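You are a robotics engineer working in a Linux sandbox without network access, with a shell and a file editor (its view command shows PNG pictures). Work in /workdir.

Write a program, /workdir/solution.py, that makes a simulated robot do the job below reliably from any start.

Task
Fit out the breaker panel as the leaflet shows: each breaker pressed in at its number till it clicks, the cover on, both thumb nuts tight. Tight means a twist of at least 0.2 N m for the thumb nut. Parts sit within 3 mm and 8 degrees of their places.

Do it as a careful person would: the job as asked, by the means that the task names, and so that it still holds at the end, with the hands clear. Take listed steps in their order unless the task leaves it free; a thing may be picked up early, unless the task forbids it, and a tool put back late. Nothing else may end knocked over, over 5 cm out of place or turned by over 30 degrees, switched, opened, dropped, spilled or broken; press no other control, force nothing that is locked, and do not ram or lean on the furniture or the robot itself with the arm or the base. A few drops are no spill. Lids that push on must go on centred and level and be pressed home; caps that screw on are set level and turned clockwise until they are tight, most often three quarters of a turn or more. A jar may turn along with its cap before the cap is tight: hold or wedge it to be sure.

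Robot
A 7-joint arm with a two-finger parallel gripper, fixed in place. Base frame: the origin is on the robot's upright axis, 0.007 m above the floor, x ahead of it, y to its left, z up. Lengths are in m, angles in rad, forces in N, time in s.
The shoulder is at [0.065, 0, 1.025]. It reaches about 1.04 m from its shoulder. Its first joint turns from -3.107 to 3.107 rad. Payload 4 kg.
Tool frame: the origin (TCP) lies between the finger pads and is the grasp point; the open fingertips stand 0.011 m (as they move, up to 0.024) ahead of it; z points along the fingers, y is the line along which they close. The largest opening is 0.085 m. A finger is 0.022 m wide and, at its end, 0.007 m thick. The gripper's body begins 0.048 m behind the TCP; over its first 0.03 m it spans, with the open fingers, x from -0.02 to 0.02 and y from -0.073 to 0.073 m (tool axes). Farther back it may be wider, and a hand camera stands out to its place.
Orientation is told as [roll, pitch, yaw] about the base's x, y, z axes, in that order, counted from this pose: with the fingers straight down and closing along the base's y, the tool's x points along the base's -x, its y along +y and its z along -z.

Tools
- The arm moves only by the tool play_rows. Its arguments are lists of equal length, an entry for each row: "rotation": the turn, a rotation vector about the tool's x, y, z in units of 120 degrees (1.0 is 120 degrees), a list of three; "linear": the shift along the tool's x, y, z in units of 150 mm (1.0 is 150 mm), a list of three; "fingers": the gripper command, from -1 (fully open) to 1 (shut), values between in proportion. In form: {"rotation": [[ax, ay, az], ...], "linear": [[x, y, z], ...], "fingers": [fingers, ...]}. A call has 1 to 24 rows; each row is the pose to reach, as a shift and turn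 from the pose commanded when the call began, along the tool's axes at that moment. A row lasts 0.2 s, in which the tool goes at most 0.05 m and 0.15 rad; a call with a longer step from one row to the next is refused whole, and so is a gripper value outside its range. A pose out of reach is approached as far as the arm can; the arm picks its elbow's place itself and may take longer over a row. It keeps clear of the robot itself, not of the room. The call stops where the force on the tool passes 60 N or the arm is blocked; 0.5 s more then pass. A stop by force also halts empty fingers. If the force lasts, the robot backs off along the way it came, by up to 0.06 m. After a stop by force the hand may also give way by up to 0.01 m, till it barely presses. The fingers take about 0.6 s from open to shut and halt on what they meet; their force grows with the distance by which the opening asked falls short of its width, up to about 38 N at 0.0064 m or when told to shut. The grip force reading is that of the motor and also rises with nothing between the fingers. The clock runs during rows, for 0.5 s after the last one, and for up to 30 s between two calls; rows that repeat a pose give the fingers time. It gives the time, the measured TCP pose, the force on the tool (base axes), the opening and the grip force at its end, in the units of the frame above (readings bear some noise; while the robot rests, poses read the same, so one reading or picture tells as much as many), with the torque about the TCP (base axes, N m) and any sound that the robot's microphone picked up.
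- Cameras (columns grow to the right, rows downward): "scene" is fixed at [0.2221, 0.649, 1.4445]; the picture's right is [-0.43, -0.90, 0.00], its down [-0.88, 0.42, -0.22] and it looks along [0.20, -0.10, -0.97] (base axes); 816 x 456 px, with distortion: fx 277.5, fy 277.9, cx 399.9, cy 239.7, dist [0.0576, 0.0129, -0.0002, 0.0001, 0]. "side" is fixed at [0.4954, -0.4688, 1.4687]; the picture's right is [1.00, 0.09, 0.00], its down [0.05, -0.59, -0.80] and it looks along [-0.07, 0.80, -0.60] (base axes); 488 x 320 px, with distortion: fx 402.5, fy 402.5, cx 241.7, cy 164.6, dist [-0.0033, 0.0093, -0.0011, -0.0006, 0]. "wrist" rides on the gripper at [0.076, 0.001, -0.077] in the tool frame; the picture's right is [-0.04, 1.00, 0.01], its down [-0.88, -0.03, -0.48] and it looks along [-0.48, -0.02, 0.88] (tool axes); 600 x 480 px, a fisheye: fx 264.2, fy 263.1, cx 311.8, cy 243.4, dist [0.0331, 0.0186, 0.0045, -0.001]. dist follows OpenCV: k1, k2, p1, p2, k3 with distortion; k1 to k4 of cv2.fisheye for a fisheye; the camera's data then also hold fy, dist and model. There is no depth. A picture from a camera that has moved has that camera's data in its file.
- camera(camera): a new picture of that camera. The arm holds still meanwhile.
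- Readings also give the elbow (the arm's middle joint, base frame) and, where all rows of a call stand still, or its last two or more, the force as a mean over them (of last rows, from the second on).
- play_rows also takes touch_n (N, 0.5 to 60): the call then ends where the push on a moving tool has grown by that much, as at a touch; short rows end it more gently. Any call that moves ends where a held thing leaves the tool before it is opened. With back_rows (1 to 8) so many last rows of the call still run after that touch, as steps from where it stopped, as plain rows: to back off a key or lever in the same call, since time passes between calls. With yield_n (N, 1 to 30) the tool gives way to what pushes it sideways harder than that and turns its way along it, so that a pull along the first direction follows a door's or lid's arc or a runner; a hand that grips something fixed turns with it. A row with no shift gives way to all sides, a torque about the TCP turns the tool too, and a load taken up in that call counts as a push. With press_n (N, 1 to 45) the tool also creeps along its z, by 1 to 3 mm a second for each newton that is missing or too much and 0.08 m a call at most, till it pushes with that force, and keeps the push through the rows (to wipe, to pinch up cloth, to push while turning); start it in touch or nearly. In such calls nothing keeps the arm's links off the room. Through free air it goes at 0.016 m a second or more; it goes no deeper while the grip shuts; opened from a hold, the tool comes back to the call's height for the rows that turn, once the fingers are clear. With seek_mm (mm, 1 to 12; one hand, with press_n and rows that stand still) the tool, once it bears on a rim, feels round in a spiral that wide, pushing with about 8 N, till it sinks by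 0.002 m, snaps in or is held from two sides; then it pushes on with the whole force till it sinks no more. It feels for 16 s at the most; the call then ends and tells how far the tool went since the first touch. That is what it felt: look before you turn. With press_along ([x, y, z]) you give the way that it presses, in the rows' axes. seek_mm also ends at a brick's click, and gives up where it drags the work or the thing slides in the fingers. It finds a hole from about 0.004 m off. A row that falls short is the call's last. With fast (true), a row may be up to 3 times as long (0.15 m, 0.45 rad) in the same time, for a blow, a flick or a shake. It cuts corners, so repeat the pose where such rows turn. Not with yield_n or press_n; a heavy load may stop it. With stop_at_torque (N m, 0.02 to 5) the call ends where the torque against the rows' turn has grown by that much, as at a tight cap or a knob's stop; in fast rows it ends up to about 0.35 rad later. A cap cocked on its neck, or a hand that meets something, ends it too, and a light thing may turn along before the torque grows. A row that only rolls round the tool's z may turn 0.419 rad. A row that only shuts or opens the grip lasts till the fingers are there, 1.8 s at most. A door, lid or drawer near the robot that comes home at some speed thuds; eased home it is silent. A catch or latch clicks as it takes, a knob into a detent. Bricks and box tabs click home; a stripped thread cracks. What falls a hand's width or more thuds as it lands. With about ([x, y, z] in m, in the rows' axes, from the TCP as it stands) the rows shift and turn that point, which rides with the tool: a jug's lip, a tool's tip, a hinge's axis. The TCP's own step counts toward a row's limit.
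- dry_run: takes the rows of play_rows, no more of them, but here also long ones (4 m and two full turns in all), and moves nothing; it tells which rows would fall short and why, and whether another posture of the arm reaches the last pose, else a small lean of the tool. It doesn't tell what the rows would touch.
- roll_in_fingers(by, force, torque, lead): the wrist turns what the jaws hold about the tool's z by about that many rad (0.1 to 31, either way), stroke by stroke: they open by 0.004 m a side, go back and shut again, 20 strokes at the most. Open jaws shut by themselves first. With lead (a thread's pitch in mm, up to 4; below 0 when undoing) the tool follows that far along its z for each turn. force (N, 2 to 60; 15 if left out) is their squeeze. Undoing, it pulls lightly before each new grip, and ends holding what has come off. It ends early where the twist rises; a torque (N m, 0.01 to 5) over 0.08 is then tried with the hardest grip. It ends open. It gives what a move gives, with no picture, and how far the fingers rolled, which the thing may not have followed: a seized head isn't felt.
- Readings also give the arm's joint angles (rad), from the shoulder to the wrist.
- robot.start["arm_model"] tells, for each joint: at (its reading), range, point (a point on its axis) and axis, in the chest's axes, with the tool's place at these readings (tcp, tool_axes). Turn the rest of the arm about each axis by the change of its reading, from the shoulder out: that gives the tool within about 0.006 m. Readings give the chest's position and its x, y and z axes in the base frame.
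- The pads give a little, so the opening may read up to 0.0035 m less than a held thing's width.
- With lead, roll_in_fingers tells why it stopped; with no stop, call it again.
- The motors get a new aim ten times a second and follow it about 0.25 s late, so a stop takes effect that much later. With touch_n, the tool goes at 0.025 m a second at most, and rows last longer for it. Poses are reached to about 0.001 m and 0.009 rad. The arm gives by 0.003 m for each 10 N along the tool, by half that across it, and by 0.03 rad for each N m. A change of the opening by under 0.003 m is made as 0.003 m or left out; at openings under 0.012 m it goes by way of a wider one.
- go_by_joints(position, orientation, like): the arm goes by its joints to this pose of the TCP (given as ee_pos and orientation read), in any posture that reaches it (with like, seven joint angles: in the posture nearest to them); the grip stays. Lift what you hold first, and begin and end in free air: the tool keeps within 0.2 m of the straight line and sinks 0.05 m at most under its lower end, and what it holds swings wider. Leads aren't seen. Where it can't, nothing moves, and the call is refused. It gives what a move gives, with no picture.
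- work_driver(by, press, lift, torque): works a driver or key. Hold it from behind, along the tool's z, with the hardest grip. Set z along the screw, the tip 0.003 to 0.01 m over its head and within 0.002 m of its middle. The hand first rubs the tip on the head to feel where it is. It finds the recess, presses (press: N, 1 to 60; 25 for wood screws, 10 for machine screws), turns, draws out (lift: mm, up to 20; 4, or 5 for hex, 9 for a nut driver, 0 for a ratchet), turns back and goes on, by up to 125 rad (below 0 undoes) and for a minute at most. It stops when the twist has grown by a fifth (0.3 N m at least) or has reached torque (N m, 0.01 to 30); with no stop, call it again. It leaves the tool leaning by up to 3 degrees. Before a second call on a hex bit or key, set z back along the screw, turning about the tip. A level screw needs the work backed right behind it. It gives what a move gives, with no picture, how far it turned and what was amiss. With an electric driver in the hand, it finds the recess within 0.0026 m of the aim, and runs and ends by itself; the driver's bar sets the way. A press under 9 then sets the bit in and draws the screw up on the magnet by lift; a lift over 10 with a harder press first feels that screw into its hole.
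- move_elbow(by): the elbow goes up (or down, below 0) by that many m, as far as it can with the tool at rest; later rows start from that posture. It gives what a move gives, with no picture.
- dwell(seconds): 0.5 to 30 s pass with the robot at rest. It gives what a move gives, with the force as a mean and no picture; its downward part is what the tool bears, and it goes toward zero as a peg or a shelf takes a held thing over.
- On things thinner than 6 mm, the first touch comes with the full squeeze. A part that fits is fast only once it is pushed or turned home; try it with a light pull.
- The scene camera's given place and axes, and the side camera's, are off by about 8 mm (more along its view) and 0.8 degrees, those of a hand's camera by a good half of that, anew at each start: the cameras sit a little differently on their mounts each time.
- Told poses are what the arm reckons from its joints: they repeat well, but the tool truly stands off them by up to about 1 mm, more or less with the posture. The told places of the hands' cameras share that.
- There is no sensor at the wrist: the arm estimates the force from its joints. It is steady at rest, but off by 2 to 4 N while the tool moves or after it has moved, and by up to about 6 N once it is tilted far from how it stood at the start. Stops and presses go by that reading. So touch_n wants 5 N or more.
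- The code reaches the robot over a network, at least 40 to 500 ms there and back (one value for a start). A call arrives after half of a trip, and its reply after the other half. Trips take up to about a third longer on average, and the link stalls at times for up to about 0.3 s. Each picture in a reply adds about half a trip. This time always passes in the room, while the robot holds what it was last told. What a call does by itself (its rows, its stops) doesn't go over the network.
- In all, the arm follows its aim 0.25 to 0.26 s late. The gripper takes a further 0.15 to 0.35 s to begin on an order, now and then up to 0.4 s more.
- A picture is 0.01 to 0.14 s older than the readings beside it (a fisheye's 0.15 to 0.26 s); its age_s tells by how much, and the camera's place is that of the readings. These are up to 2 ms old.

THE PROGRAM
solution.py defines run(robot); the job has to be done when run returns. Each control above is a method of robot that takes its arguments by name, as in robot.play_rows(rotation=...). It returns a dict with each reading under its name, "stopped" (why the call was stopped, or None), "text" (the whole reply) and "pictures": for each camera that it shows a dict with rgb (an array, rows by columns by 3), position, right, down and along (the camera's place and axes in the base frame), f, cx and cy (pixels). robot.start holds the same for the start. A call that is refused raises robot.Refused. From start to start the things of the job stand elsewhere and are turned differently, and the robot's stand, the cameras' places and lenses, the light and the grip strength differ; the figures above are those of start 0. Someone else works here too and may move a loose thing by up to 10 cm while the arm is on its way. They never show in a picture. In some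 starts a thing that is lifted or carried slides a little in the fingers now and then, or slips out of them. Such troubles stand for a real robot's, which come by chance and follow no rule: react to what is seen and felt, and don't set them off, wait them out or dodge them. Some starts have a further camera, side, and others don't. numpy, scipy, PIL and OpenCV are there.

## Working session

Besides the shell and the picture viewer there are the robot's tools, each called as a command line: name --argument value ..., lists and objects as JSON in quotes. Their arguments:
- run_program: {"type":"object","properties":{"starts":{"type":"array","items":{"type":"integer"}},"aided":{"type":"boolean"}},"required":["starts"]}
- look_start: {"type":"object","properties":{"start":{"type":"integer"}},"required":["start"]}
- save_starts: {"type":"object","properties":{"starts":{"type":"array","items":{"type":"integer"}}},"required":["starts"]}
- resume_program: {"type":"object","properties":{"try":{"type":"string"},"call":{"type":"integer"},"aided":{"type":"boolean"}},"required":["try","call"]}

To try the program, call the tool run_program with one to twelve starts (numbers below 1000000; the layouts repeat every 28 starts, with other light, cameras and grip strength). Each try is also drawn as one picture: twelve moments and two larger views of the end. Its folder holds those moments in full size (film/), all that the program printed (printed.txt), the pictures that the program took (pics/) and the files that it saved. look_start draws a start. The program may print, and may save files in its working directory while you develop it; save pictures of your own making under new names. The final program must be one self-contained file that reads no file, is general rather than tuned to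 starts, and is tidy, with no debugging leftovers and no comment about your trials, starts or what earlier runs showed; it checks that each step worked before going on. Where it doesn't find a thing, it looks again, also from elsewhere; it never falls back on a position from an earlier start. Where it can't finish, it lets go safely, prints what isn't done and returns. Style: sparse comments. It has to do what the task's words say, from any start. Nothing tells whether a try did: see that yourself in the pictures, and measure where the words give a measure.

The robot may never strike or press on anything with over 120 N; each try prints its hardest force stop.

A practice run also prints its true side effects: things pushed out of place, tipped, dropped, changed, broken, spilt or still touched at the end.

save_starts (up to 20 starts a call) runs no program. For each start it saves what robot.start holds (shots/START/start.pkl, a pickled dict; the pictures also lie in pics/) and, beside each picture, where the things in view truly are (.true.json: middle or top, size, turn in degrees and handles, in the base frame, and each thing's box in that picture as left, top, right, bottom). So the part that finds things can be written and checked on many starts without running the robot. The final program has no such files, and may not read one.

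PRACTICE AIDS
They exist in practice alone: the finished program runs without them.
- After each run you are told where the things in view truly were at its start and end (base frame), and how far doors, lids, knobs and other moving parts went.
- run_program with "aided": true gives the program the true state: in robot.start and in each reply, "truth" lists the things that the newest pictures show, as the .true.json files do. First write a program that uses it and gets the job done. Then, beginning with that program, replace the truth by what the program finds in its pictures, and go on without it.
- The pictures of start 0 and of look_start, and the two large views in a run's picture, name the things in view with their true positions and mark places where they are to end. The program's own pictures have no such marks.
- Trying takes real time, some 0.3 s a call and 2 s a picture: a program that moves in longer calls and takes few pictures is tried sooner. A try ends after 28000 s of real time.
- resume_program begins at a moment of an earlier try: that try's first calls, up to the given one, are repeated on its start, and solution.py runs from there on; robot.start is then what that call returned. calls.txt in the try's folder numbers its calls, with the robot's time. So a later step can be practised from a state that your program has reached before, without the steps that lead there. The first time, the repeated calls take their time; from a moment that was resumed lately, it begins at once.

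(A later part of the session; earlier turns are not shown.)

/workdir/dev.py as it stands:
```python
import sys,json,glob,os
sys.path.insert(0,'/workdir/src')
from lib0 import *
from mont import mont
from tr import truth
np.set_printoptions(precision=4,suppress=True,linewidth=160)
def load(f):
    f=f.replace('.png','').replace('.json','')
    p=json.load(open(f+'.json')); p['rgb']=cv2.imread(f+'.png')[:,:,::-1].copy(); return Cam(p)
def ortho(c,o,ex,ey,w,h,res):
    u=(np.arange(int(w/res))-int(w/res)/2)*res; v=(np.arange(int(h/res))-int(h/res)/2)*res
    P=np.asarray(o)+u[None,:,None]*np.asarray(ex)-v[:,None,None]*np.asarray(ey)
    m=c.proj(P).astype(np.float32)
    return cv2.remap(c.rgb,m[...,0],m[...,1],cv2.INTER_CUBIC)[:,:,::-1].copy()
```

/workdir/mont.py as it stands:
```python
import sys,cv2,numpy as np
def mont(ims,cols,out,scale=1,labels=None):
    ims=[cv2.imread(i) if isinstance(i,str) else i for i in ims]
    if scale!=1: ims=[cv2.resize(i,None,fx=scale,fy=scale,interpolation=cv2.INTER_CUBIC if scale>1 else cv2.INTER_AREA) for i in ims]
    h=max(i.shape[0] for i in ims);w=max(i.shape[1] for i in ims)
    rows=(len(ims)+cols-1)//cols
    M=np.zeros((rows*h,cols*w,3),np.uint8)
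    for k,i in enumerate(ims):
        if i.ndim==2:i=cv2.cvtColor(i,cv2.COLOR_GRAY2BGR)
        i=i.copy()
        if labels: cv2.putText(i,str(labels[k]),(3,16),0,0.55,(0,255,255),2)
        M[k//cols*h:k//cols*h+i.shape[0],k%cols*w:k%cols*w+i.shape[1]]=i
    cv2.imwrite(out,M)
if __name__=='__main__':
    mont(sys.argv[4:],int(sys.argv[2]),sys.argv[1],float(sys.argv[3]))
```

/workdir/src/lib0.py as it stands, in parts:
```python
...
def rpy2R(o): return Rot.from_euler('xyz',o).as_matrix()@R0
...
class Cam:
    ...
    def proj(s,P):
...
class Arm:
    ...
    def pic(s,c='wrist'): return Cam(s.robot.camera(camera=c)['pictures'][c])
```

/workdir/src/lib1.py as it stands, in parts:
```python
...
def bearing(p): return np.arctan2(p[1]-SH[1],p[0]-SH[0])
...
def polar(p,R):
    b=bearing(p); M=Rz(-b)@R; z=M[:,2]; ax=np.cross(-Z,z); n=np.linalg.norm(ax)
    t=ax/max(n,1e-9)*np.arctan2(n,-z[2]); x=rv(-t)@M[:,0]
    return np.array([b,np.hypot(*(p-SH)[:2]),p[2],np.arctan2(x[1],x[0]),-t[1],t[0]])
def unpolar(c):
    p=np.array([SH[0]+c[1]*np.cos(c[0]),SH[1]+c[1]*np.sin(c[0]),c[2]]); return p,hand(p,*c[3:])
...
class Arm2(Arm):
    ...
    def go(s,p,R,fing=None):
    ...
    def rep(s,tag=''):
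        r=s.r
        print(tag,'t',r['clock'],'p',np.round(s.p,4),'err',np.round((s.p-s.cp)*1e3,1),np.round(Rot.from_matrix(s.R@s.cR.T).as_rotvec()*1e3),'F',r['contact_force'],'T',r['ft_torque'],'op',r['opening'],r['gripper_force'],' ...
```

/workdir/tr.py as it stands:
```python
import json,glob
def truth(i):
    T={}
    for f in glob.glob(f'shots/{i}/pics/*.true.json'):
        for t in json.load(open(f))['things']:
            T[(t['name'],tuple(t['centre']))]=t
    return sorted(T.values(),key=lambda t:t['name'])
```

View /workdir/start0/pics/000_scene.png

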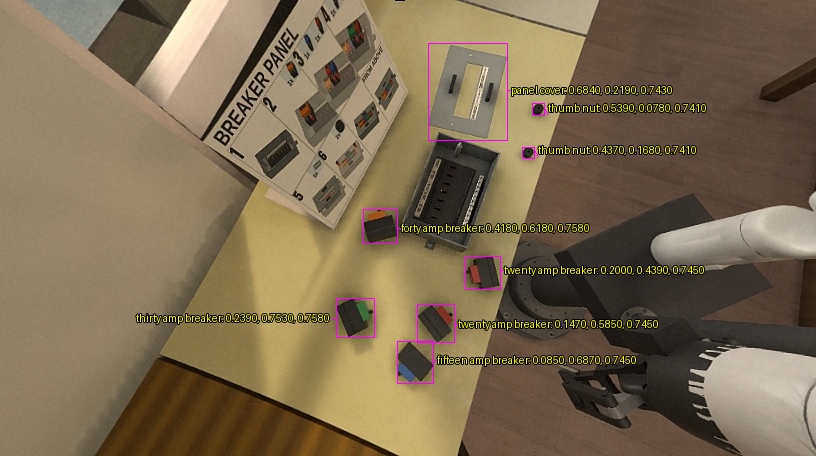

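View /workdir/runs/007_start17/film.png

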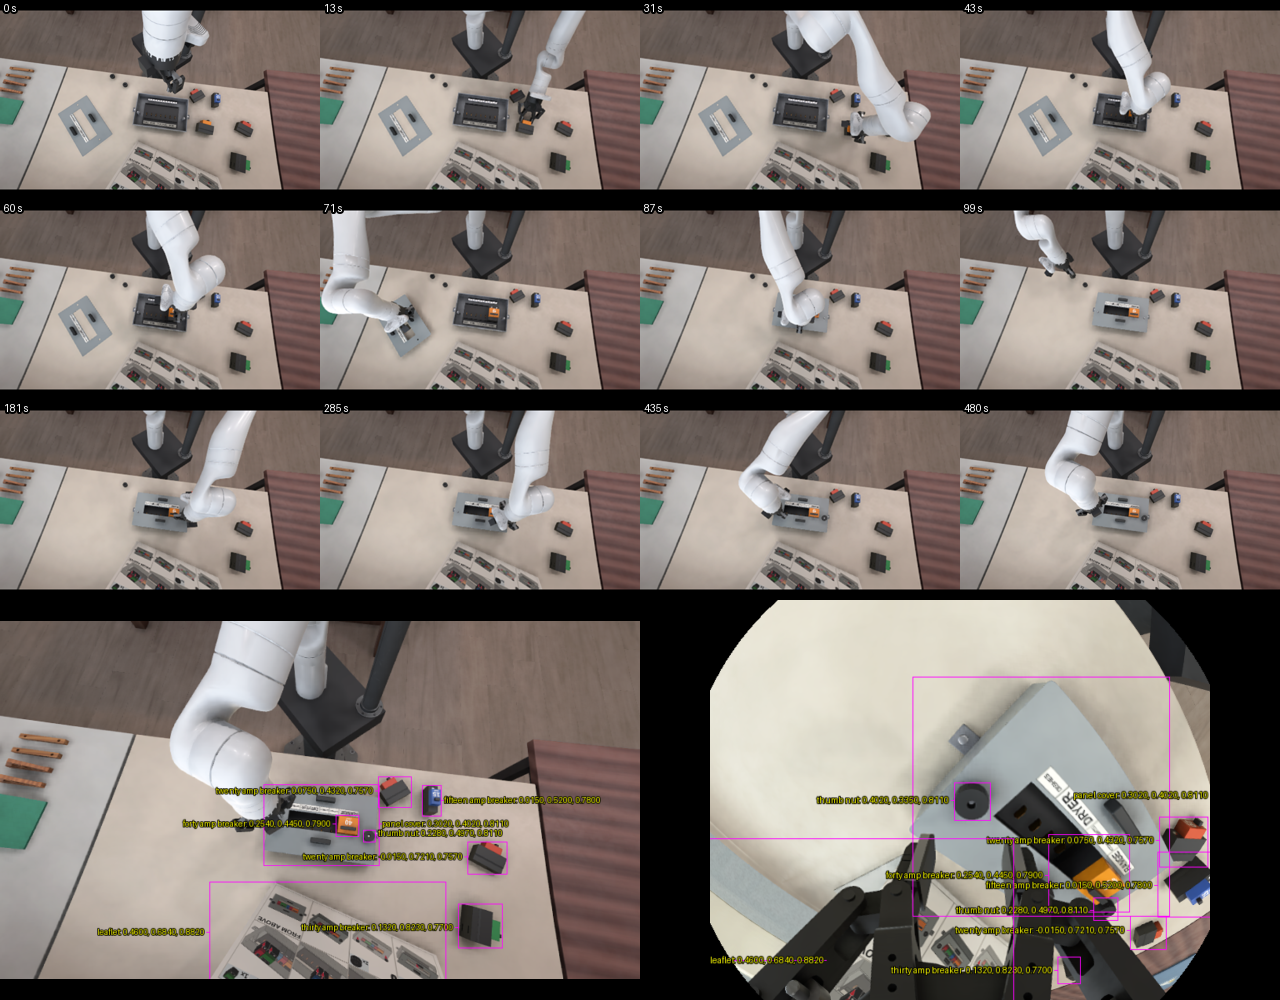

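```bash
cd /workdir && python -c "
from dev import *
exec(open('src/lib1.py').read())
for i in range(0,40):
    st=pickle.load(open(f'shots/{i}/start.pkl','rb'))
    T=truth(i)
    rr=[(round(float(np.hypot(t['centre'][0]-.06,t['centre'][1])),2)) for t in T if 'breaker' in t['name']]
    bb=[int(np.degrees(bearing(t['centre']))) for t in T]
    print(i,st['ee_pos'],np.round(polar(np.array(st['ee_pos']),rpy2R(st['orientation']))[3],2),np.round(st['joint angles'],1),rr,min(bb),max(bb))
for i in (0,28,1,29):
    print([(t['name'][:6],t['centre'][:2],t['yaw']) for t in truth(i)])
"
cat > src/e2.py <<'E'
def run(robot):
    np.set_printoptions(suppress=True,linewidth=250)
    a=Arm2(robot)
    for b in np.radians(np.linspace(95,-25,7)):
        a.go(*unpolar([b,.56,1.07,-np.pi/2,0,0]),-1); a.pic()
    a.rep()
E
cat src/lib0.py src/lib1.py src/e2.py > solution.py
```

```text
0 [0.0582, 0.4557, 1.0604] 1.57 [ 1.6  0.4  0.   1.4 -0.   1.4  1.6] [0.69, 0.71, 0.77, 0.46, 0.59] 9 87
1 [0.4781, -0.1841, 1.0305] -2.72 [ 0.   0.4  0.7  1.5 -0.3  1.4 -2.5] [0.7, 0.77, 0.76, 0.54, 0.64] -21 58
2 [0.1791, 0.4236, 1.0626] 1.84 [ 1.3  0.3  0.   1.4 -0.   1.4  1.8] [0.72, 0.81, 0.67, 0.5, 0.57] 14 92
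3 [0.472, 0.2695, 1.0188] 2.56 [ 0.4  0.5 -0.3  1.3  0.1  1.3  2.5] [0.68, 0.72, 0.75, 0.58, 0.62] -30 65
4 [-0.0499, 0.3734, 1.0802] 1.29 [ 1.4  0.2 -0.6  1.5  0.1  1.4  1.2] [0.58, 0.81, 0.74, 0.54, 0.65] 23 106
5 [0.0119, 0.3759, 1.0897] 1.44 [ 1.7  0.2 -0.   1.5  0.   1.4  1.4] [0.63, 0.89, 0.7, 0.49, 0.7] 20 96
6 [0.4849, 0.1177, 1.0204] 2.87 [-0.3  0.5 -0.9  1.5  0.4  1.3  2.5] [0.55, 0.76, 0.6, 0.47, 0.66] 9 80
7 [0.4435, -0.1553, 1.1072] -2.76 [-0.   0.2  0.5  1.4 -0.1  1.5 -2.6] [0.33, 0.55, 0.67, 0.42, 0.56] -39 50
8 [0.4331, 0.1547, 1.1011] 2.75 [-0.4  0.4 -1.1  1.4  0.4  1.6  2.4] [0.56, 0.72, 0.64, 0.42, 0.62] -42 52
9 [0.2538, 0.3437, 1.0109] 2.08 [ 1.   0.2 -0.   1.7  0.   1.2  2.1] [0.49, 0.58, 0.68, 0.47, 0.62] -30 60
10 [0.4859, 0.0432, 1.037] 3.04 [-0.6  0.5 -1.1  1.5  0.5  1.4  2.6] [0.62, 0.78, 0.77, 0.56, 0.72] 8 88
11 [0.3816, 0.2557, 1.1201] 2.47 [ 0.6  0.2 -0.1  1.4  0.   1.6  2.4] [0.59, 0.76, 0.64, 0.5, 0.82] -17 59
12 [0.4147, 0.1998, 1.1188] 2.63 [ 0.2  0.3 -0.5  1.4  0.1  1.6  2.5] [0.7, 0.85, 0.88, 0.57, 0.71] 13 95
13 [0.473, 0.2674, 1.0317] 2.57 [ 0.4  0.5 -0.3  1.3  0.1  1.4  2.5] [0.5, 0.57, 0.55, 0.4, 0.64] -39 57
14 [0.2964, 0.3518, 1.0145] 2.16 [ 1.   0.3 -0.   1.6  0.   1.2  2.2] [0.49, 0.67, 0.7, 0.55, 0.6] -35 63
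15 [0.4304, 0.1598, 1.0436] 2.73 [-0.1  0.3 -0.6  1.6  0.2  1.3  2.6] [0.46, 0.63, 0.72, 0.37, 0.55] 9 96
16 [0.3611, -0.2714, 1.0896] -2.41 [-0.6  0.2  0.2  1.5 -0.   1.5 -2.4] [0.58, 0.61, 0.65, 0.45, 0.51] -33 57
17 [0.2847, 0.3582, 1.1128] 2.13 [ 1.   0.3  0.   1.3 -0.   1.5  2.1] [0.52, 0.6, 0.83, 0.43, 0.72] 8 95
18 [0.3292, 0.3213, 1.103] 2.27 [ 0.9  0.3  0.   1.4 -0.   1.5  2.3] [0.49, 0.74, 0.68, 0.61, 0.73] 12 98
19 [0.0905, 0.4508, 1.0175] 1.64 [ 1.5  0.4 -0.1  1.5  0.   1.3  1.6] [0.53, 0.69, 0.76, 0.65, 0.73] 23 95
20 [0.2272, -0.3997, 1.0797] -1.97 [-1.2  0.3  0.   1.4  0.   1.4 -2. ] [0.72, 0.71, 0.86, 0.54, 0.66] -84 -4
21 [0.3783, 0.3615, 1.0204] 2.29 [ 0.9  0.4  0.   1.4 -0.   1.3  2.3] [0.56, 0.63, 0.47, 0.41, 0.52] -59 53
22 [0.3171, 0.3116, 1.0313] 2.26 [ 0.9  0.2 -0.   1.6  0.   1.3  2.3] [0.64, 0.7, 0.77, 0.55, 0.62] -22 54
23 [0.326, 0.3811, 1.0431] 2.18 [ 1.   0.4  0.   1.4 -0.   1.4  2.2] [0.65, 0.6, 0.78, 0.47, 0.67] 2 88
24 [0.2285, 0.3697, 1.0941] 1.99 [ 1.1  0.2 -0.   1.4  0.   1.5  2. ] [0.59, 0.66, 0.79, 0.5, 0.68] 7 106
25 [0.4676, 0.0752, 1.0716] 2.96 [-0.5  0.4 -1.   1.5  0.3  1.5  2.6] [0.62, 0.77, 0.86, 0.55, 0.72] -20 49
26 [0.3706, 0.272, 1.1076] 2.42 [ 0.7  0.2  0.   1.4 -0.   1.5  2.4] [0.43, 0.71, 0.61, 0.52, 0.66] -51 54
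27 [0.3427, 0.2484, 1.0215] 2.42 [ 0.6  0.2 -0.2  1.7  0.   1.2  2.4] [0.41, 0.63, 0.78, 0.51, 0.54] 9 85
28 [0.4863, 0.0647, 1.0361] 2.99 [-0.5  0.5 -1.1  1.5  0.5  1.4  2.5] [0.69, 0.71, 0.77, 0.46, 0.59] 9 87
29 [0.4616, 0.0787, 1.0235] 2.95 [-0.6  0.5 -1.1  1.6  0.4  1.3  2.5] [0.7, 0.77, 0.76, 0.54, 0.64] -21 58
30 [0.162, 0.4361, 1.0868] 1.8 [ 1.3  0.3  0.   1.3 -0.   1.5  1.8] [0.72, 0.81, 0.67, 0.5, 0.57] 14 92
31 [0.5027, -0.2068, 1.0004] -2.71 [-0.   0.5  0.6  1.4 -0.3  1.3 -2.4] [0.68, 0.72, 0.75, 0.58, 0.62] -30 65
32 [0.1588, 0.341, 1.1019] 1.85 [ 1.3  0.1 -0.   1.6  0.   1.5  1.9] [0.58, 0.81, 0.74, 0.54, 0.65] 23 106
33 [0.305, 0.3281, 1.0615] 2.21 [ 0.9  0.2  0.   1.5 -0.   1.4  2.2] [0.63, 0.89, 0.7, 0.49, 0.7] 20 96
34 [0.4598, 0.0104, 1.0793] 3.11 [-0.8  0.7 -1.6  1.5  0.7  1.7  2.4] [0.55, 0.76, 0.6, 0.47, 0.66] 9 80
35 [0.4995, -0.2144, 1.0041] -2.69 [-0.1  0.5  0.6  1.4 -0.3  1.3 -2.4] [0.33, 0.55, 0.67, 0.42, 0.56] -39 50
36 [0.4301, 0.1619, 1.0811] 2.73 [-0.3  0.4 -1.1  1.5  0.4  1.5  2.4] [0.56, 0.72, 0.64, 0.42, 0.62] -42 52
37 [0.3303, 0.3582, 1.0567] 2.22 [ 0.9  0.3 -0.   1.4  0.   1.4  2.2] [0.49, 0.58, 0.68, 0.47, 0.62] -30 60
38 [0.2377, 0.3942, 1.0725] 1.99 [ 1.1  0.3 -0.   1.4  0.   1.4  2. ] [0.62, 0.78, 0.77, 0.56, 0.72] 8 88
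39 [0.4966, -0.1268, 1.0339] -2.86 [ 0.3  0.4  0.8  1.5 -0.3  1.4 -2.6] [0.59, 0.76, 0.64, 0.5, 0.82] -17 59
[('fiftee', [0.085, 0.687], -67.0), ('forty ', [0.418, 0.618], 171.0), ('panel ', [0.684, 0.219], -40.0), ('thirty', [0.239, 0.753], 91.0), ('thumb ', [0.437, 0.168], -135.0), ('thumb ', [0.539, 0.078], -164.0), ('twenty', [0.2, 0.439], -106.0), ('twenty', [0.147, 0.585], 103.0)]
[('fiftee', [0.085, 0.687], -67.0), ('forty ', [0.418, 0.618], 171.0), ('panel ', [0.684, 0.219], -40.0), ('thirty', [0.239, 0.753], 91.0), ('thumb ', [0.437, 0.168], -135.0), ('thumb ', [0.539, 0.078], -164.0), ('twenty', [0.2, 0.439], -106.0), ('twenty', [0.147, 0.585], 103.0)]
[('fiftee', [0.428, 0.591], 90.0), ('forty ', [0.575, 0.57], 10.0), ('panel ', [0.607, -0.196], -99.0), ('thirty', [0.675, 0.452], 78.0), ('thumb ', [0.383, -0.049], -90.0), ('thumb ', [0.429, -0.146], 42.0), ('twenty', [0.398, 0.426], -160.0), ('twenty', [0.529, 0.431], 180.0)]
[('fiftee', [0.428, 0.591], 90.0), ('forty ', [0.575, 0.57], 10.0), ('panel ', [0.607, -0.196], -99.0), ('thirty', [0.675, 0.452], 78.0), ('thumb ', [0.383, -0.049], -90.0), ('thumb ', [0.429, -0.146], 42.0), ('twenty', [0.398, 0.426], -160.0), ('twenty', [0.529, 0.431], 180.0)]
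```

run_program --starts '[0,1,2,3,4,5,6,7,8,9,10,11]'

```text
start 0: the program ran to its end; ended at 19 s after 14 calls; force stops 0; side effects: none; picture: runs/008_start0/film.png
truly, at the start (base frame, m): panel cover middle [0.684, 0.219, 0.743], turned -40.0 degrees; forty amp breaker middle [0.418, 0.618, 0.758], turned 171.0 degrees; twenty amp breaker middle [0.2, 0.439, 0.745], turned -106.0 degrees; fifteen amp breaker middle [0.085, 0.687, 0.745], turned -67.0 degrees; thirty amp breaker middle [0.239, 0.753, 0.758], turned 91.0 degrees; twenty amp breaker middle [0.147, 0.585, 0.745], turned 103.0 degrees; thumb nut middle [0.437, 0.168, 0.741], turned -135.0 degrees; thumb nut middle [0.539, 0.078, 0.741], turned -164.0 degrees
truly, at the end (base frame, m): panel cover middle [0.684, 0.219, 0.743], turned -40.0 degrees; forty amp breaker middle [0.418, 0.618, 0.758], turned 171.0 degrees; twenty amp breaker middle [0.2, 0.439, 0.745], turned -106.0 degrees; fifteen amp breaker middle [0.085, 0.687, 0.745], turned -67.0 degrees; thirty amp breaker middle [0.239, 0.753, 0.758], turned 91.0 degrees; twenty amp breaker middle [0.147, 0.585, 0.745], turned 103.0 degrees; thumb nut middle [0.437, 0.168, 0.741], turned -135.0 degrees; thumb nut middle [0.539, 0.078, 0.741], turned -164.0 degrees
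 t 18.0 p [ 0.566  -0.2372  1.07  ] err [-1.5 -0.5  0. ] [6. 1. 2.] F [0.0, 0.2, 0.1] T [0.11, 0.05, -0.01] op 0.0851 0.2 q [-0.12  0.68  0.76  0.93 -0.45  1.68 -1.3 ] my [-0.44  0.62  0.    0.91 -0.    1.62 -1.56]

start 1: the program ran to its end; ended at 24 s after 15 calls; force stops 0; side effects: none; picture: runs/008_start1/film.png
truly, at the start (base frame, m): panel cover middle [0.607, -0.196, 0.751], turned -99.0 degrees; forty amp breaker middle [0.575, 0.57, 0.766], turned 10.0 degrees; twenty amp breaker middle [0.398, 0.426, 0.753], turned -160.0 degrees; fifteen amp breaker middle [0.428, 0.591, 0.753], turned 90.0 degrees; thirty amp breaker middle [0.675, 0.452, 0.766], turned 78.0 degrees; twenty amp breaker middle [0.529, 0.431, 0.753], turned 180.0 degrees; thumb nut middle [0.383, -0.049, 0.749], turned -90.0 degrees; thumb nut middle [0.429, -0.146, 0.749], turned 42.0 degrees
truly, at the end (base frame, m): panel cover middle [0.607, -0.196, 0.751], turned -99.0 degrees; forty amp breaker middle [0.575, 0.57, 0.766], turned 10.0 degrees; twenty amp breaker middle [0.398, 0.426, 0.753], turned -160.0 degrees; fifteen amp breaker middle [0.428, 0.591, 0.753], turned 90.0 degrees; thirty amp breaker middle [0.675, 0.452, 0.766], turned 78.0 degrees; twenty amp breaker middle [0.529, 0.431, 0.753], turned 180.0 degrees; thumb nut middle [0.383, -0.049, 0.749], turned -90.0 degrees; thumb nut middle [0.429, -0.146, 0.749], turned 42.0 degrees
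 t 23.9 p [ 0.5672 -0.2359  1.0699] err [-0.3  0.8 -0.1] [4. 0. 2.] F [-0.6, -0.9, 1.4] T [0.16, -0.09, -0.1] op 0.0852 0.0 q [-0.29  0.63  0.34  0.92 -0.2   1.63 -1.45] my [-0.44  0.62  0.    0.9  -0.    1.61 -1.57]

start 2: the program ran to its end; ended at 18 s after 14 calls; force stops 0; side effects: none; picture: runs/008_start2/film.png
truly, at the start (base frame, m): panel cover middle [0.582, 0.173, 0.745], turned 124.0 degrees; forty amp breaker middle [0.142, 0.805, 0.76], turned -41.0 degrees; twenty amp breaker middle [0.104, 0.497, 0.747], turned 142.0 degrees; fifteen amp breaker middle [0.073, 0.723, 0.747], turned -22.0 degrees; thirty amp breaker middle [0.2, 0.66, 0.76], turned -170.0 degrees; twenty amp breaker middle [0.04, 0.567, 0.747], turned 54.0 degrees; thumb nut middle [0.33, 0.229, 0.743], turned -96.0 degrees; thumb nut middle [0.406, 0.09, 0.743], turned 176.0 degrees
truly, at the end (base frame, m): panel cover middle [0.582, 0.173, 0.745], turned 124.0 degrees; forty amp breaker middle [0.142, 0.805, 0.76], turned -41.0 degrees; twenty amp breaker middle [0.104, 0.497, 0.747], turned 142.0 degrees; fifteen amp breaker middle [0.073, 0.723, 0.747], turned -22.0 degrees; thirty amp breaker middle [0.2, 0.66, 0.76], turned -170.0 degrees; twenty amp breaker middle [0.04, 0.567, 0.747], turned 54.0 degrees; thumb nut middle [0.33, 0.229, 0.743], turned -96.0 degrees; thumb nut middle [0.406, 0.09, 0.743], turned 176.0 degrees; side beam middle [0.785, -0.293, 0.741], turned 45.0 degrees; side beam middle [0.817, -0.26, 0.741], turned 45.0 degrees; gable truss middle [0.85, -0.228, 0.764], turned -45.0 degrees; gable truss middle [0.883, -0.195, 0.764], turned -45.0 degrees
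 t 17.2 p [ 0.5668 -0.2364  1.0693] err [-0.7  0.3 -0.7] [ 1. -3.  2.] F [-1.2, 0.7, -1.8] T [-0.08, -0.27, -0.04] op 0.0853 0.1 q [-0.09  0.69  0.83  0.94 -0.49  1.68 -1.28] my [-0.44  0.62  0.    0.91 -0.    1.61 -1.57]

start 3: the program ran to its end; ended at 20 s after 14 calls; force stops 0; side effects: none; picture: runs/008_start3/film.png
truly, at the start (base frame, m): panel cover middle [0.589, -0.18, 0.742], turned -48.0 degrees; forty amp breaker middle [0.475, 0.585, 0.758], turned 61.0 degrees; twenty amp breaker middle [0.355, 0.494, 0.745], turned -53.0 degrees; fifteen amp breaker middle [0.34, 0.615, 0.745], turned -174.0 degrees; thirty amp breaker middle [0.662, 0.441, 0.758], turned -70.0 degrees; twenty amp breaker middle [0.504, 0.426, 0.745], turned 67.0 degrees; thumb nut middle [0.495, -0.005, 0.74], turned 7.0 degrees; thumb nut middle [0.406, -0.207, 0.74], turned -31.0 degrees; leaflet middle [0.868, 0.262, 0.865], turned -87.0 degrees
truly, at the end (base frame, m): panel cover middle [0.589, -0.18, 0.742], turned -48.0 degrees; forty amp breaker middle [0.475, 0.585, 0.758], turned 61.0 degrees; twenty amp breaker middle [0.355, 0.494, 0.745], turned -53.0 degrees; fifteen amp breaker middle [0.34, 0.615, 0.745], turned -174.0 degrees; thirty amp breaker middle [0.662, 0.441, 0.758], turned -70.0 degrees; twenty amp breaker middle [0.504, 0.426, 0.745], turned 67.0 degrees; thumb nut middle [0.495, -0.005, 0.74], turned 7.0 degrees; thumb nut middle [0.406, -0.207, 0.74], turned -31.0 degrees
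 t 19.8 p [ 0.5671 -0.2365  1.0699] err [-0.4  0.2 -0.1] [ 7. -1.  2.] F [0.8, -0.1, 0.7] T [-0.01, 0.26, -0.05] op 0.0851 0.0 q [-0.11  0.69  0.79  0.92 -0.48  1.69 -1.29] my [-0.44  0.62  0.    0.9  -0.01  1.62 -1.57]

start 4: the program ran to its end; ended at 21 s after 14 calls; force stops 0; side effects: none; picture: runs/008_start4/film.png
truly, at the start (base frame, m): panel cover middle [0.629, 0.398, 0.745], turned -135.0 degrees; forty amp breaker middle [0.074, 0.805, 0.759], turned 125.0 degrees; twenty amp breaker middle [0.069, 0.538, 0.769], turned -32.0 degrees; fifteen amp breaker middle [-0.038, 0.57, 0.747], turned -77.0 degrees; thirty amp breaker middle [0.177, 0.726, 0.759], turned 112.0 degrees; twenty amp breaker middle [-0.126, 0.619, 0.747], turned 52.0 degrees; thumb nut middle [0.398, 0.272, 0.743], turned 25.0 degrees; thumb nut middle [0.382, 0.141, 0.743], turned 176.0 degrees
truly, at the end (base frame, m): panel cover middle [0.629, 0.398, 0.745], turned -135.0 degrees; forty amp breaker middle [0.074, 0.805, 0.759], turned 125.0 degrees; twenty amp breaker middle [0.069, 0.538, 0.769], turned -32.0 degrees; fifteen amp breaker middle [-0.038, 0.57, 0.747], turned -77.0 degrees; thirty amp breaker middle [0.177, 0.726, 0.759], turned 112.0 degrees; twenty amp breaker middle [-0.126, 0.619, 0.747], turned 52.0 degrees; thumb nut middle [0.398, 0.272, 0.743], turned 25.0 degrees; thumb nut middle [0.382, 0.141, 0.743], turned 176.0 degrees; side beam middle [0.791, -0.188, 0.742], turned 49.0 degrees; side beam middle [0.821, -0.153, 0.742], turned 49.0 degrees; gable truss middle [0.851, -0.118, 0.764], turned -41.0 degrees
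 t 20.4 p [ 0.5661 -0.2373  1.0703] err [-1.4 -0.6  0.3] [ 3. -1. -1.] F [-0.7, 1.2, 1.3] T [-0.01, -0.12, -0.06] op 0.0853 0.0 q [-0.18  0.65  0.6   0.92 -0.36  1.65 -1.36] my [-0.44  0.62  0.    0.91 -0.    1.61 -1.57]

start 5: the program ran to its end; ended at 19 s after 14 calls; force stops 0; side effects: none; picture: runs/008_start5/film.png
truly, at the start (base frame, m): panel cover middle [0.668, 0.25, 0.753], turned 118.0 degrees; forty amp breaker middle [0.161, 0.881, 0.768], turned -33.0 degrees; twenty amp breaker middle [0.093, 0.488, 0.755], turned 127.0 degrees; fifteen amp breaker middle [0.057, 0.63, 0.779], turned -66.0 degrees; thirty amp breaker middle [0.141, 0.698, 0.768], turned 116.0 degrees; twenty amp breaker middle [-0.015, 0.699, 0.755], turned -41.0 degrees; thumb nut middle [0.417, 0.26, 0.751], turned 154.0 degrees; thumb nut middle [0.494, 0.164, 0.751], turned -77.0 degrees
truly, at the end (base frame, m): panel cover middle [0.668, 0.25, 0.753], turned 118.0 degrees; forty amp breaker middle [0.161, 0.881, 0.768], turned -33.0 degrees; twenty amp breaker middle [0.093, 0.488, 0.755], turned 127.0 degrees; fifteen amp breaker middle [0.057, 0.63, 0.779], turned -66.0 degrees; thirty amp breaker middle [0.141, 0.698, 0.768], turned 116.0 degrees; twenty amp breaker middle [-0.015, 0.699, 0.755], turned -41.0 degrees; thumb nut middle [0.417, 0.26, 0.751], turned 154.0 degrees; thumb nut middle [0.494, 0.164, 0.751], turned -77.0 degrees; side beam middle [0.791, -0.249, 0.748], turned 43.0 degrees; side beam middle [0.824, -0.217, 0.748], turned 43.0 degrees; gable truss middle [0.858, -0.185, 0.771], turned -47.0 degrees
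 t 18.8 p [ 0.567  -0.2365  1.0693] err [-0.5  0.2 -0.7] [ 1. -3.  1.] F [-2.3, 0.1, 1.3] T [0.01, -0.23, 0.04] op 0.0852 0.0 q [-0.14  0.66  0.69  0.93 -0.4   1.66 -1.33] my [-0.44  0.62  0.    0.91 -0.    1.61 -1.57]

start 6: the program ran to its end; ended at 18 s after 14 calls; force stops 0; side effects: none; picture: runs/008_start6/film.png
truly, at the start (base frame, m): panel cover middle [0.763, 0.119, 0.759], turned 156.0 degrees; forty amp breaker middle [0.233, 0.741, 0.775], turned 57.0 degrees; twenty amp breaker middle [0.223, 0.436, 0.761], turned -57.0 degrees; fifteen amp breaker middle [0.197, 0.537, 0.761], turned 78.0 degrees; thirty amp breaker middle [0.297, 0.554, 0.775], turned -41.0 degrees; twenty amp breaker middle [0.168, 0.652, 0.785], turned -59.0 degrees; thumb nut middle [0.382, 0.169, 0.757], turned -121.0 degrees; thumb nut middle [0.491, 0.126, 0.757], turned -131.0 degrees
truly, at the end (base frame, m): panel cover middle [0.763, 0.119, 0.759], turned 156.0 degrees; forty amp breaker middle [0.233, 0.741, 0.775], turned 57.0 degrees; twenty amp breaker middle [0.223, 0.436, 0.761], turned -57.0 degrees; fifteen amp breaker middle [0.197, 0.537, 0.761], turned 78.0 degrees; thirty amp breaker middle [0.297, 0.554, 0.775], turned -41.0 degrees; twenty amp breaker middle [0.168, 0.652, 0.785], turned -59.0 degrees; thumb nut middle [0.382, 0.169, 0.757], turned -121.0 degrees; thumb nut middle [0.491, 0.126, 0.757], turned -131.0 degrees
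 t 17.8 p [ 0.5666 -0.2362  1.0706] err [-0.9  0.5  0.6] [4. 2. 4.] F [0.0, 0.7, -0.2] T [-0.08, -0.07, 0.02] op 0.0853 0.2 q [-0.27  0.63  0.39  0.91 -0.23  1.64 -1.43] my [-0.44  0.63  0.    0.9  -0.    1.62 -1.57]

start 7: the program ran to its end; ended at 24 s after 15 calls; force stops 0; side effects: none; picture: runs/008_start7/film.png
truly, at the start (base frame, m): panel cover middle [0.565, -0.266, 0.745], turned -98.0 degrees; forty amp breaker middle [0.518, 0.307, 0.76], turned 82.0 degrees; twenty amp breaker middle [0.349, 0.304, 0.747], turned -92.0 degrees; fifteen amp breaker middle [0.343, 0.167, 0.747], turned -175.0 degrees; thirty amp breaker middle [0.566, 0.446, 0.76], turned 105.0 degrees; twenty amp breaker middle [0.413, 0.432, 0.747], turned -53.0 degrees; thumb nut middle [0.338, -0.229, 0.743], turned -36.0 degrees; thumb nut middle [0.439, -0.31, 0.743], turned 123.0 degrees
truly, at the end (base frame, m): panel cover middle [0.565, -0.266, 0.745], turned -98.0 degrees; forty amp breaker middle [0.518, 0.307, 0.76], turned 82.0 degrees; twenty amp breaker middle [0.349, 0.304, 0.747], turned -92.0 degrees; fifteen amp breaker middle [0.343, 0.167, 0.747], turned -175.0 degrees; thirty amp breaker middle [0.566, 0.446, 0.76], turned 105.0 degrees; twenty amp breaker middle [0.413, 0.432, 0.747], turned -53.0 degrees; thumb nut middle [0.338, -0.229, 0.743], turned -36.0 degrees; thumb nut middle [0.439, -0.31, 0.743], turned 123.0 degrees
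 t 23.1 p [ 0.5665 -0.2366  1.0698] err [-1.   0.1 -0.2] [ 8. -0. -0.] F [-2.0, 2.0, 2.9] T [-0.29, -0.31, 0.0] op 0.0853 0.2 q [-0.39  0.62  0.12  0.91 -0.08  1.62 -1.52] my [-0.44  0.62  0.    0.91 -0.01  1.62 -1.57]

start 8: the program ran to its end; ended at 22 s after 14 calls; force stops 0; side effects: none; picture: runs/008_start8/film.png
truly, at the start (base frame, m): panel cover middle [0.61, -0.318, 0.747], turned -74.0 degrees; forty amp breaker middle [0.662, 0.39, 0.762], turned 8.0 degrees; twenty amp breaker middle [0.398, 0.25, 0.75], turned -78.0 degrees; fifteen amp breaker middle [0.53, 0.298, 0.75], turned 126.0 degrees; thirty amp breaker middle [0.662, 0.227, 0.762], turned -47.0 degrees; twenty amp breaker middle [0.435, 0.492, 0.75], turned 5.0 degrees; thumb nut middle [0.347, -0.182, 0.745], turned -161.0 degrees; thumb nut middle [0.428, -0.341, 0.745], turned -26.0 degrees
truly, at the end (base frame, m): panel cover middle [0.61, -0.318, 0.747], turned -74.0 degrees; forty amp breaker middle [0.662, 0.39, 0.762], turned 8.0 degrees; twenty amp breaker middle [0.398, 0.25, 0.75], turned -78.0 degrees; fifteen amp breaker middle [0.53, 0.298, 0.75], turned 126.0 degrees; thirty amp breaker middle [0.662, 0.227, 0.762], turned -47.0 degrees; twenty amp breaker middle [0.435, 0.492, 0.75], turned 5.0 degrees; thumb nut middle [0.347, -0.182, 0.745], turned -161.0 degrees; thumb nut middle [0.428, -0.341, 0.745], turned -26.0 degrees
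 t 21.2 p [ 0.5674 -0.236   1.0695] err [-0.1  0.7 -0.5] [3. 1. 4.] F [-0.7, -0.6, -1.4] T [0.15, -0.07, -0.05] op 0.0853 0.0 q [-0.35  0.62  0.21  0.91 -0.12  1.62 -1.49] my [-0.44  0.62  0.    0.9  -0.    1.61 -1.57]

start 9: the program ran to its end; ended at 17 s after 14 calls; force stops 0; side effects: none; picture: runs/008_start9/film.png
truly, at the start (base frame, m): panel cover middle [0.667, -0.222, 0.746], turned 2.0 degrees; forty amp breaker middle [0.505, 0.366, 0.761], turned -7.0 degrees; twenty amp breaker middle [0.369, 0.349, 0.748], turned -71.0 degrees; fifteen amp breaker middle [0.301, 0.427, 0.748], turned 39.0 degrees; thirty amp breaker middle [0.546, 0.478, 0.761], turned -63.0 degrees; twenty amp breaker middle [0.433, 0.501, 0.748], turned -4.0 degrees; thumb nut middle [0.384, -0.133, 0.744], turned -24.0 degrees; thumb nut middle [0.399, -0.202, 0.744], turned -47.0 degrees
truly, at the end (base frame, m): panel cover middle [0.667, -0.222, 0.746], turned 2.0 degrees; forty amp breaker middle [0.505, 0.366, 0.761], turned -7.0 degrees; twenty amp breaker middle [0.369, 0.349, 0.748], turned -71.0 degrees; fifteen amp breaker middle [0.301, 0.427, 0.748], turned 39.0 degrees; thirty amp breaker middle [0.546, 0.478, 0.761], turned -63.0 degrees; twenty amp breaker middle [0.433, 0.501, 0.748], turned -4.0 degrees; thumb nut middle [0.384, -0.133, 0.744], turned -24.0 degrees; thumb nut middle [0.399, -0.202, 0.744], turned -47.0 degrees
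 t 17.1 p [ 0.5673 -0.2365  1.0709] err [-0.2  0.2  0.9] [-2.  1.  1.] F [0.6, -0.8, 0.9] T [0.06, 0.12, 0.16] op 0.0851 0.1 q [-0.09  0.69  0.83  0.92 -0.49  1.69 -1.28] my [-0.44  0.62  0.    0.9   0.    1.62 -1.57]

start 10: the program ran to its end; ended at 17 s after 14 calls; force stops 0; side effects: none; picture: runs/008_start10/film.png
truly, at the start (base frame, m): panel cover middle [0.703, 0.166, 0.754], turned -67.0 degrees; forty amp breaker middle [0.169, 0.777, 0.768], turned 92.0 degrees; twenty amp breaker middle [0.196, 0.54, 0.756], turned 147.0 degrees; fifteen amp breaker middle [0.166, 0.613, 0.756], turned -87.0 degrees; thirty amp breaker middle [0.404, 0.686, 0.768], turned -1.0 degrees; twenty amp breaker middle [0.081, 0.721, 0.756], turned 169.0 degrees; thumb nut middle [0.559, 0.077, 0.752], turned 41.0 degrees; thumb nut middle [0.521, 0.126, 0.752], turned -58.0 degrees
truly, at the end (base frame, m): panel cover middle [0.703, 0.166, 0.754], turned -67.0 degrees; forty amp breaker middle [0.169, 0.777, 0.768], turned 92.0 degrees; twenty amp breaker middle [0.196, 0.54, 0.756], turned 147.0 degrees; fifteen amp breaker middle [0.166, 0.613, 0.756], turned -87.0 degrees; thirty amp breaker middle [0.404, 0.686, 0.768], turned -1.0 degrees; twenty amp breaker middle [0.081, 0.721, 0.756], turned 169.0 degrees; thumb nut middle [0.559, 0.077, 0.752], turned 41.0 degrees; thumb nut middle [0.521, 0.126, 0.752], turned -58.0 degrees; side beam middle [0.859, -0.343, 0.75], turned 38.0 degrees
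 t 16.6 p [ 0.5669 -0.2362  1.0697] err [-0.6  0.5 -0.3] [3. 2. 1.] F [0.9, 0.6, -1.2] T [-0.12, 0.24, -0.11] op 0.0853 0.1 q [-0.34  0.62  0.23  0.91 -0.13  1.62 -1.49] my [-0.44  0.62  0.    0.9  -0.    1.62 -1.57]

start 11: the program ran to its end; ended at 19 s after 14 calls; force stops 0; side effects: none; picture: runs/008_start11/film.png
truly, at the start (base frame, m): panel cover middle [0.646, -0.104, 0.755], turned -93.0 degrees; forty amp breaker middle [0.575, 0.555, 0.77], turned -146.0 degrees; twenty amp breaker middle [0.349, 0.407, 0.757], turned -73.0 degrees; fifteen amp breaker middle [0.39, 0.493, 0.757], turned 98.0 degrees; thirty amp breaker middle [0.537, 0.421, 0.77], turned 125.0 degrees; twenty amp breaker middle [0.472, 0.709, 0.757], turned -77.0 degrees; thumb nut middle [0.437, -0.023, 0.753], turned -58.0 degrees; thumb nut middle [0.43, -0.12, 0.753], turned 99.0 degrees
truly, at the end (base frame, m): panel cover middle [0.646, -0.104, 0.755], turned -93.0 degrees; forty amp breaker middle [0.575, 0.555, 0.77], turned -146.0 degrees; twenty amp breaker middle [0.349, 0.407, 0.757], turned -73.0 degrees; fifteen amp breaker middle [0.39, 0.493, 0.757], turned 98.0 degrees; thirty amp breaker middle [0.537, 0.421, 0.77], turned 125.0 degrees; twenty amp breaker middle [0.472, 0.709, 0.757], turned -77.0 degrees; thumb nut middle [0.437, -0.023, 0.753], turned -58.0 degrees; thumb nut middle [0.43, -0.12, 0.753], turned 99.0 degrees
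 t 18.2 p [ 0.567  -0.2362  1.0697] err [-0.5  0.5 -0.3] [ 7.  3. -1.] F [-0.5, 0.1, -0.6] T [0.19, -0.04, 0.15] op 0.0852 0.0 q [-0.11  0.69  0.78  0.92 -0.47  1.69 -1.29] my [-0.44  0.63  0.    0.9  -0.01  1.62 -1.57]
```

```bash
cd /workdir && ls runs/008_start0/pics | head -30 && python -c "
from dev import *
for s in (0,):
    fs=sorted(glob.glob(f'runs/008_start{s}/pics/*_wrist.png'))
    mont(fs[-7:-1],3,'v/a.png')
"
```

```text
000_scene.json
000_scene.png
000_side.json
000_side.png
000_wrist.json
000_wrist.png
003_wrist.json
003_wrist.png
005_wrist.json
005_wrist.png
007_wrist.json
007_wrist.png
010_wrist.json
010_wrist.png
012_wrist.json
012_wrist.png
014_wrist.json
014_wrist.png
017_wrist.json
017_wrist.png
```

View /workdir/v/a.png

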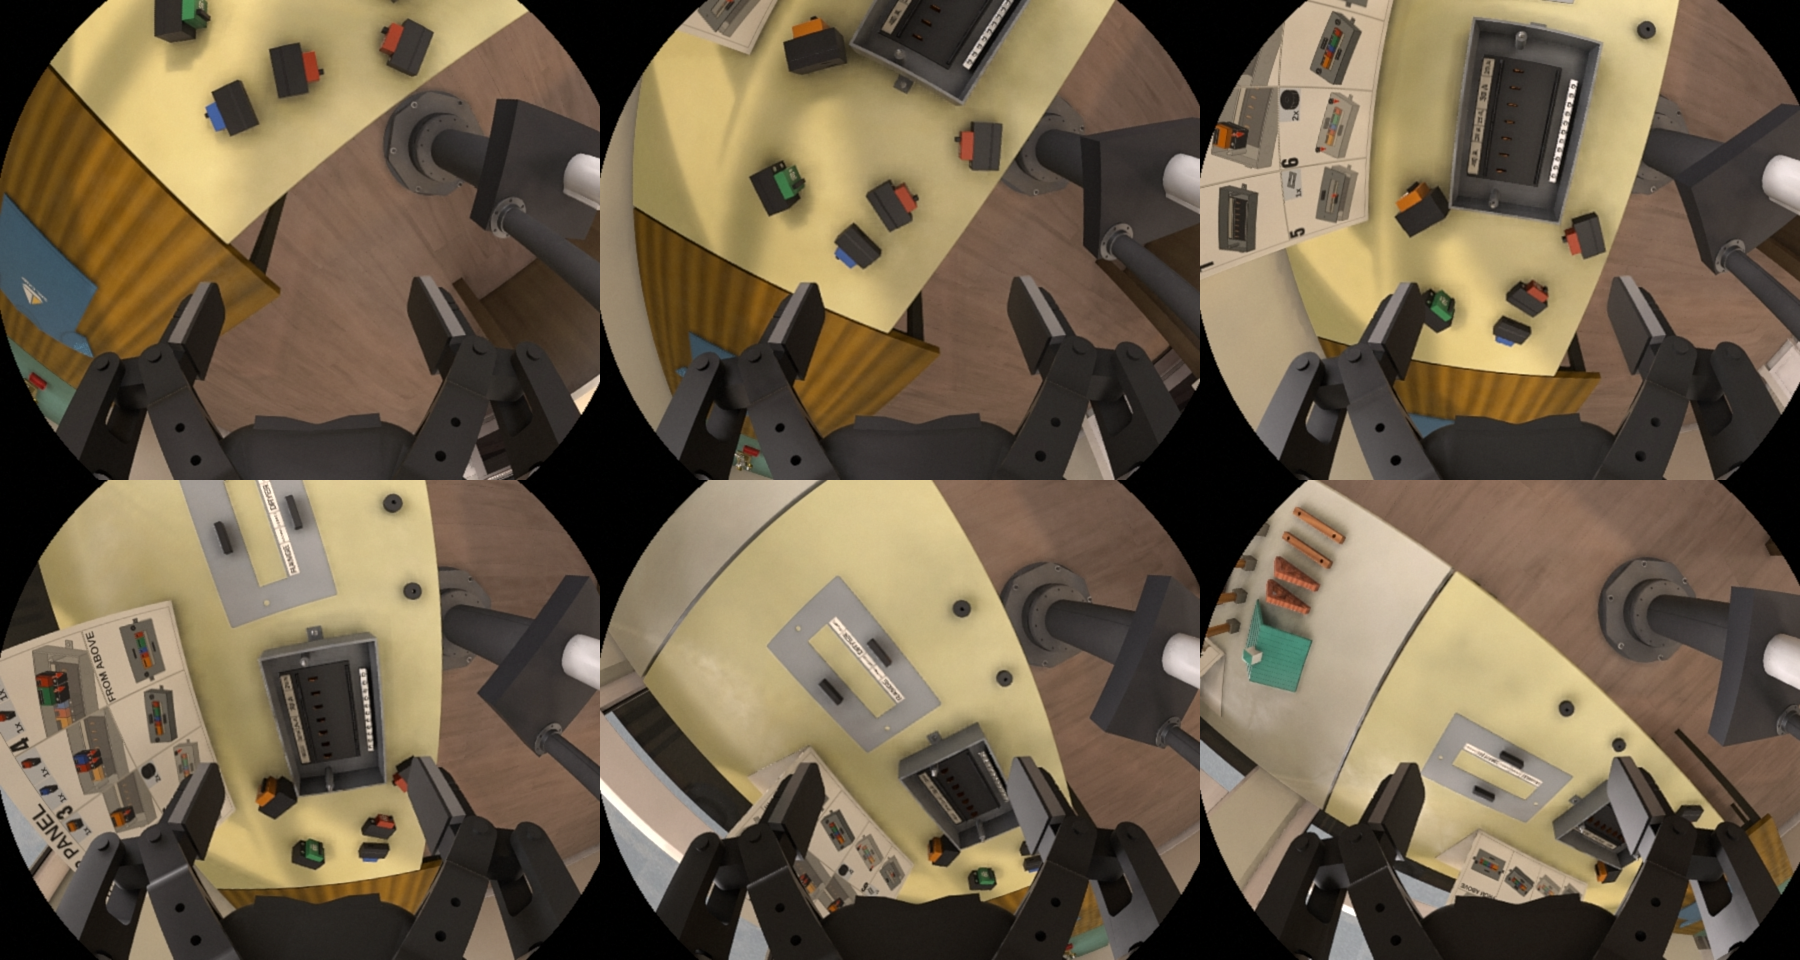

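```bash
cd /workdir && python -c "
from dev import *
ims=[]
for s in range(12):
    fs=sorted(glob.glob(f'runs/008_start{s}/pics/*_wrist.png'))[1:]
    T=truth(s); c=np.mean([t['centre'] for t in T if 'breaker' in t['name']],0)*.72+.28*np.array([t['centre'] for t in T if 'cover' in t['name']][0])
    f=min(fs,key=lambda f:np.linalg.norm(load(f).proj(c)-[300,170]))
    ims.append(cv2.imread(f)[:340,40:490])
mont(ims,4,'v/a.png',1,list(range(12)))
"
```

```text
(no output)
```

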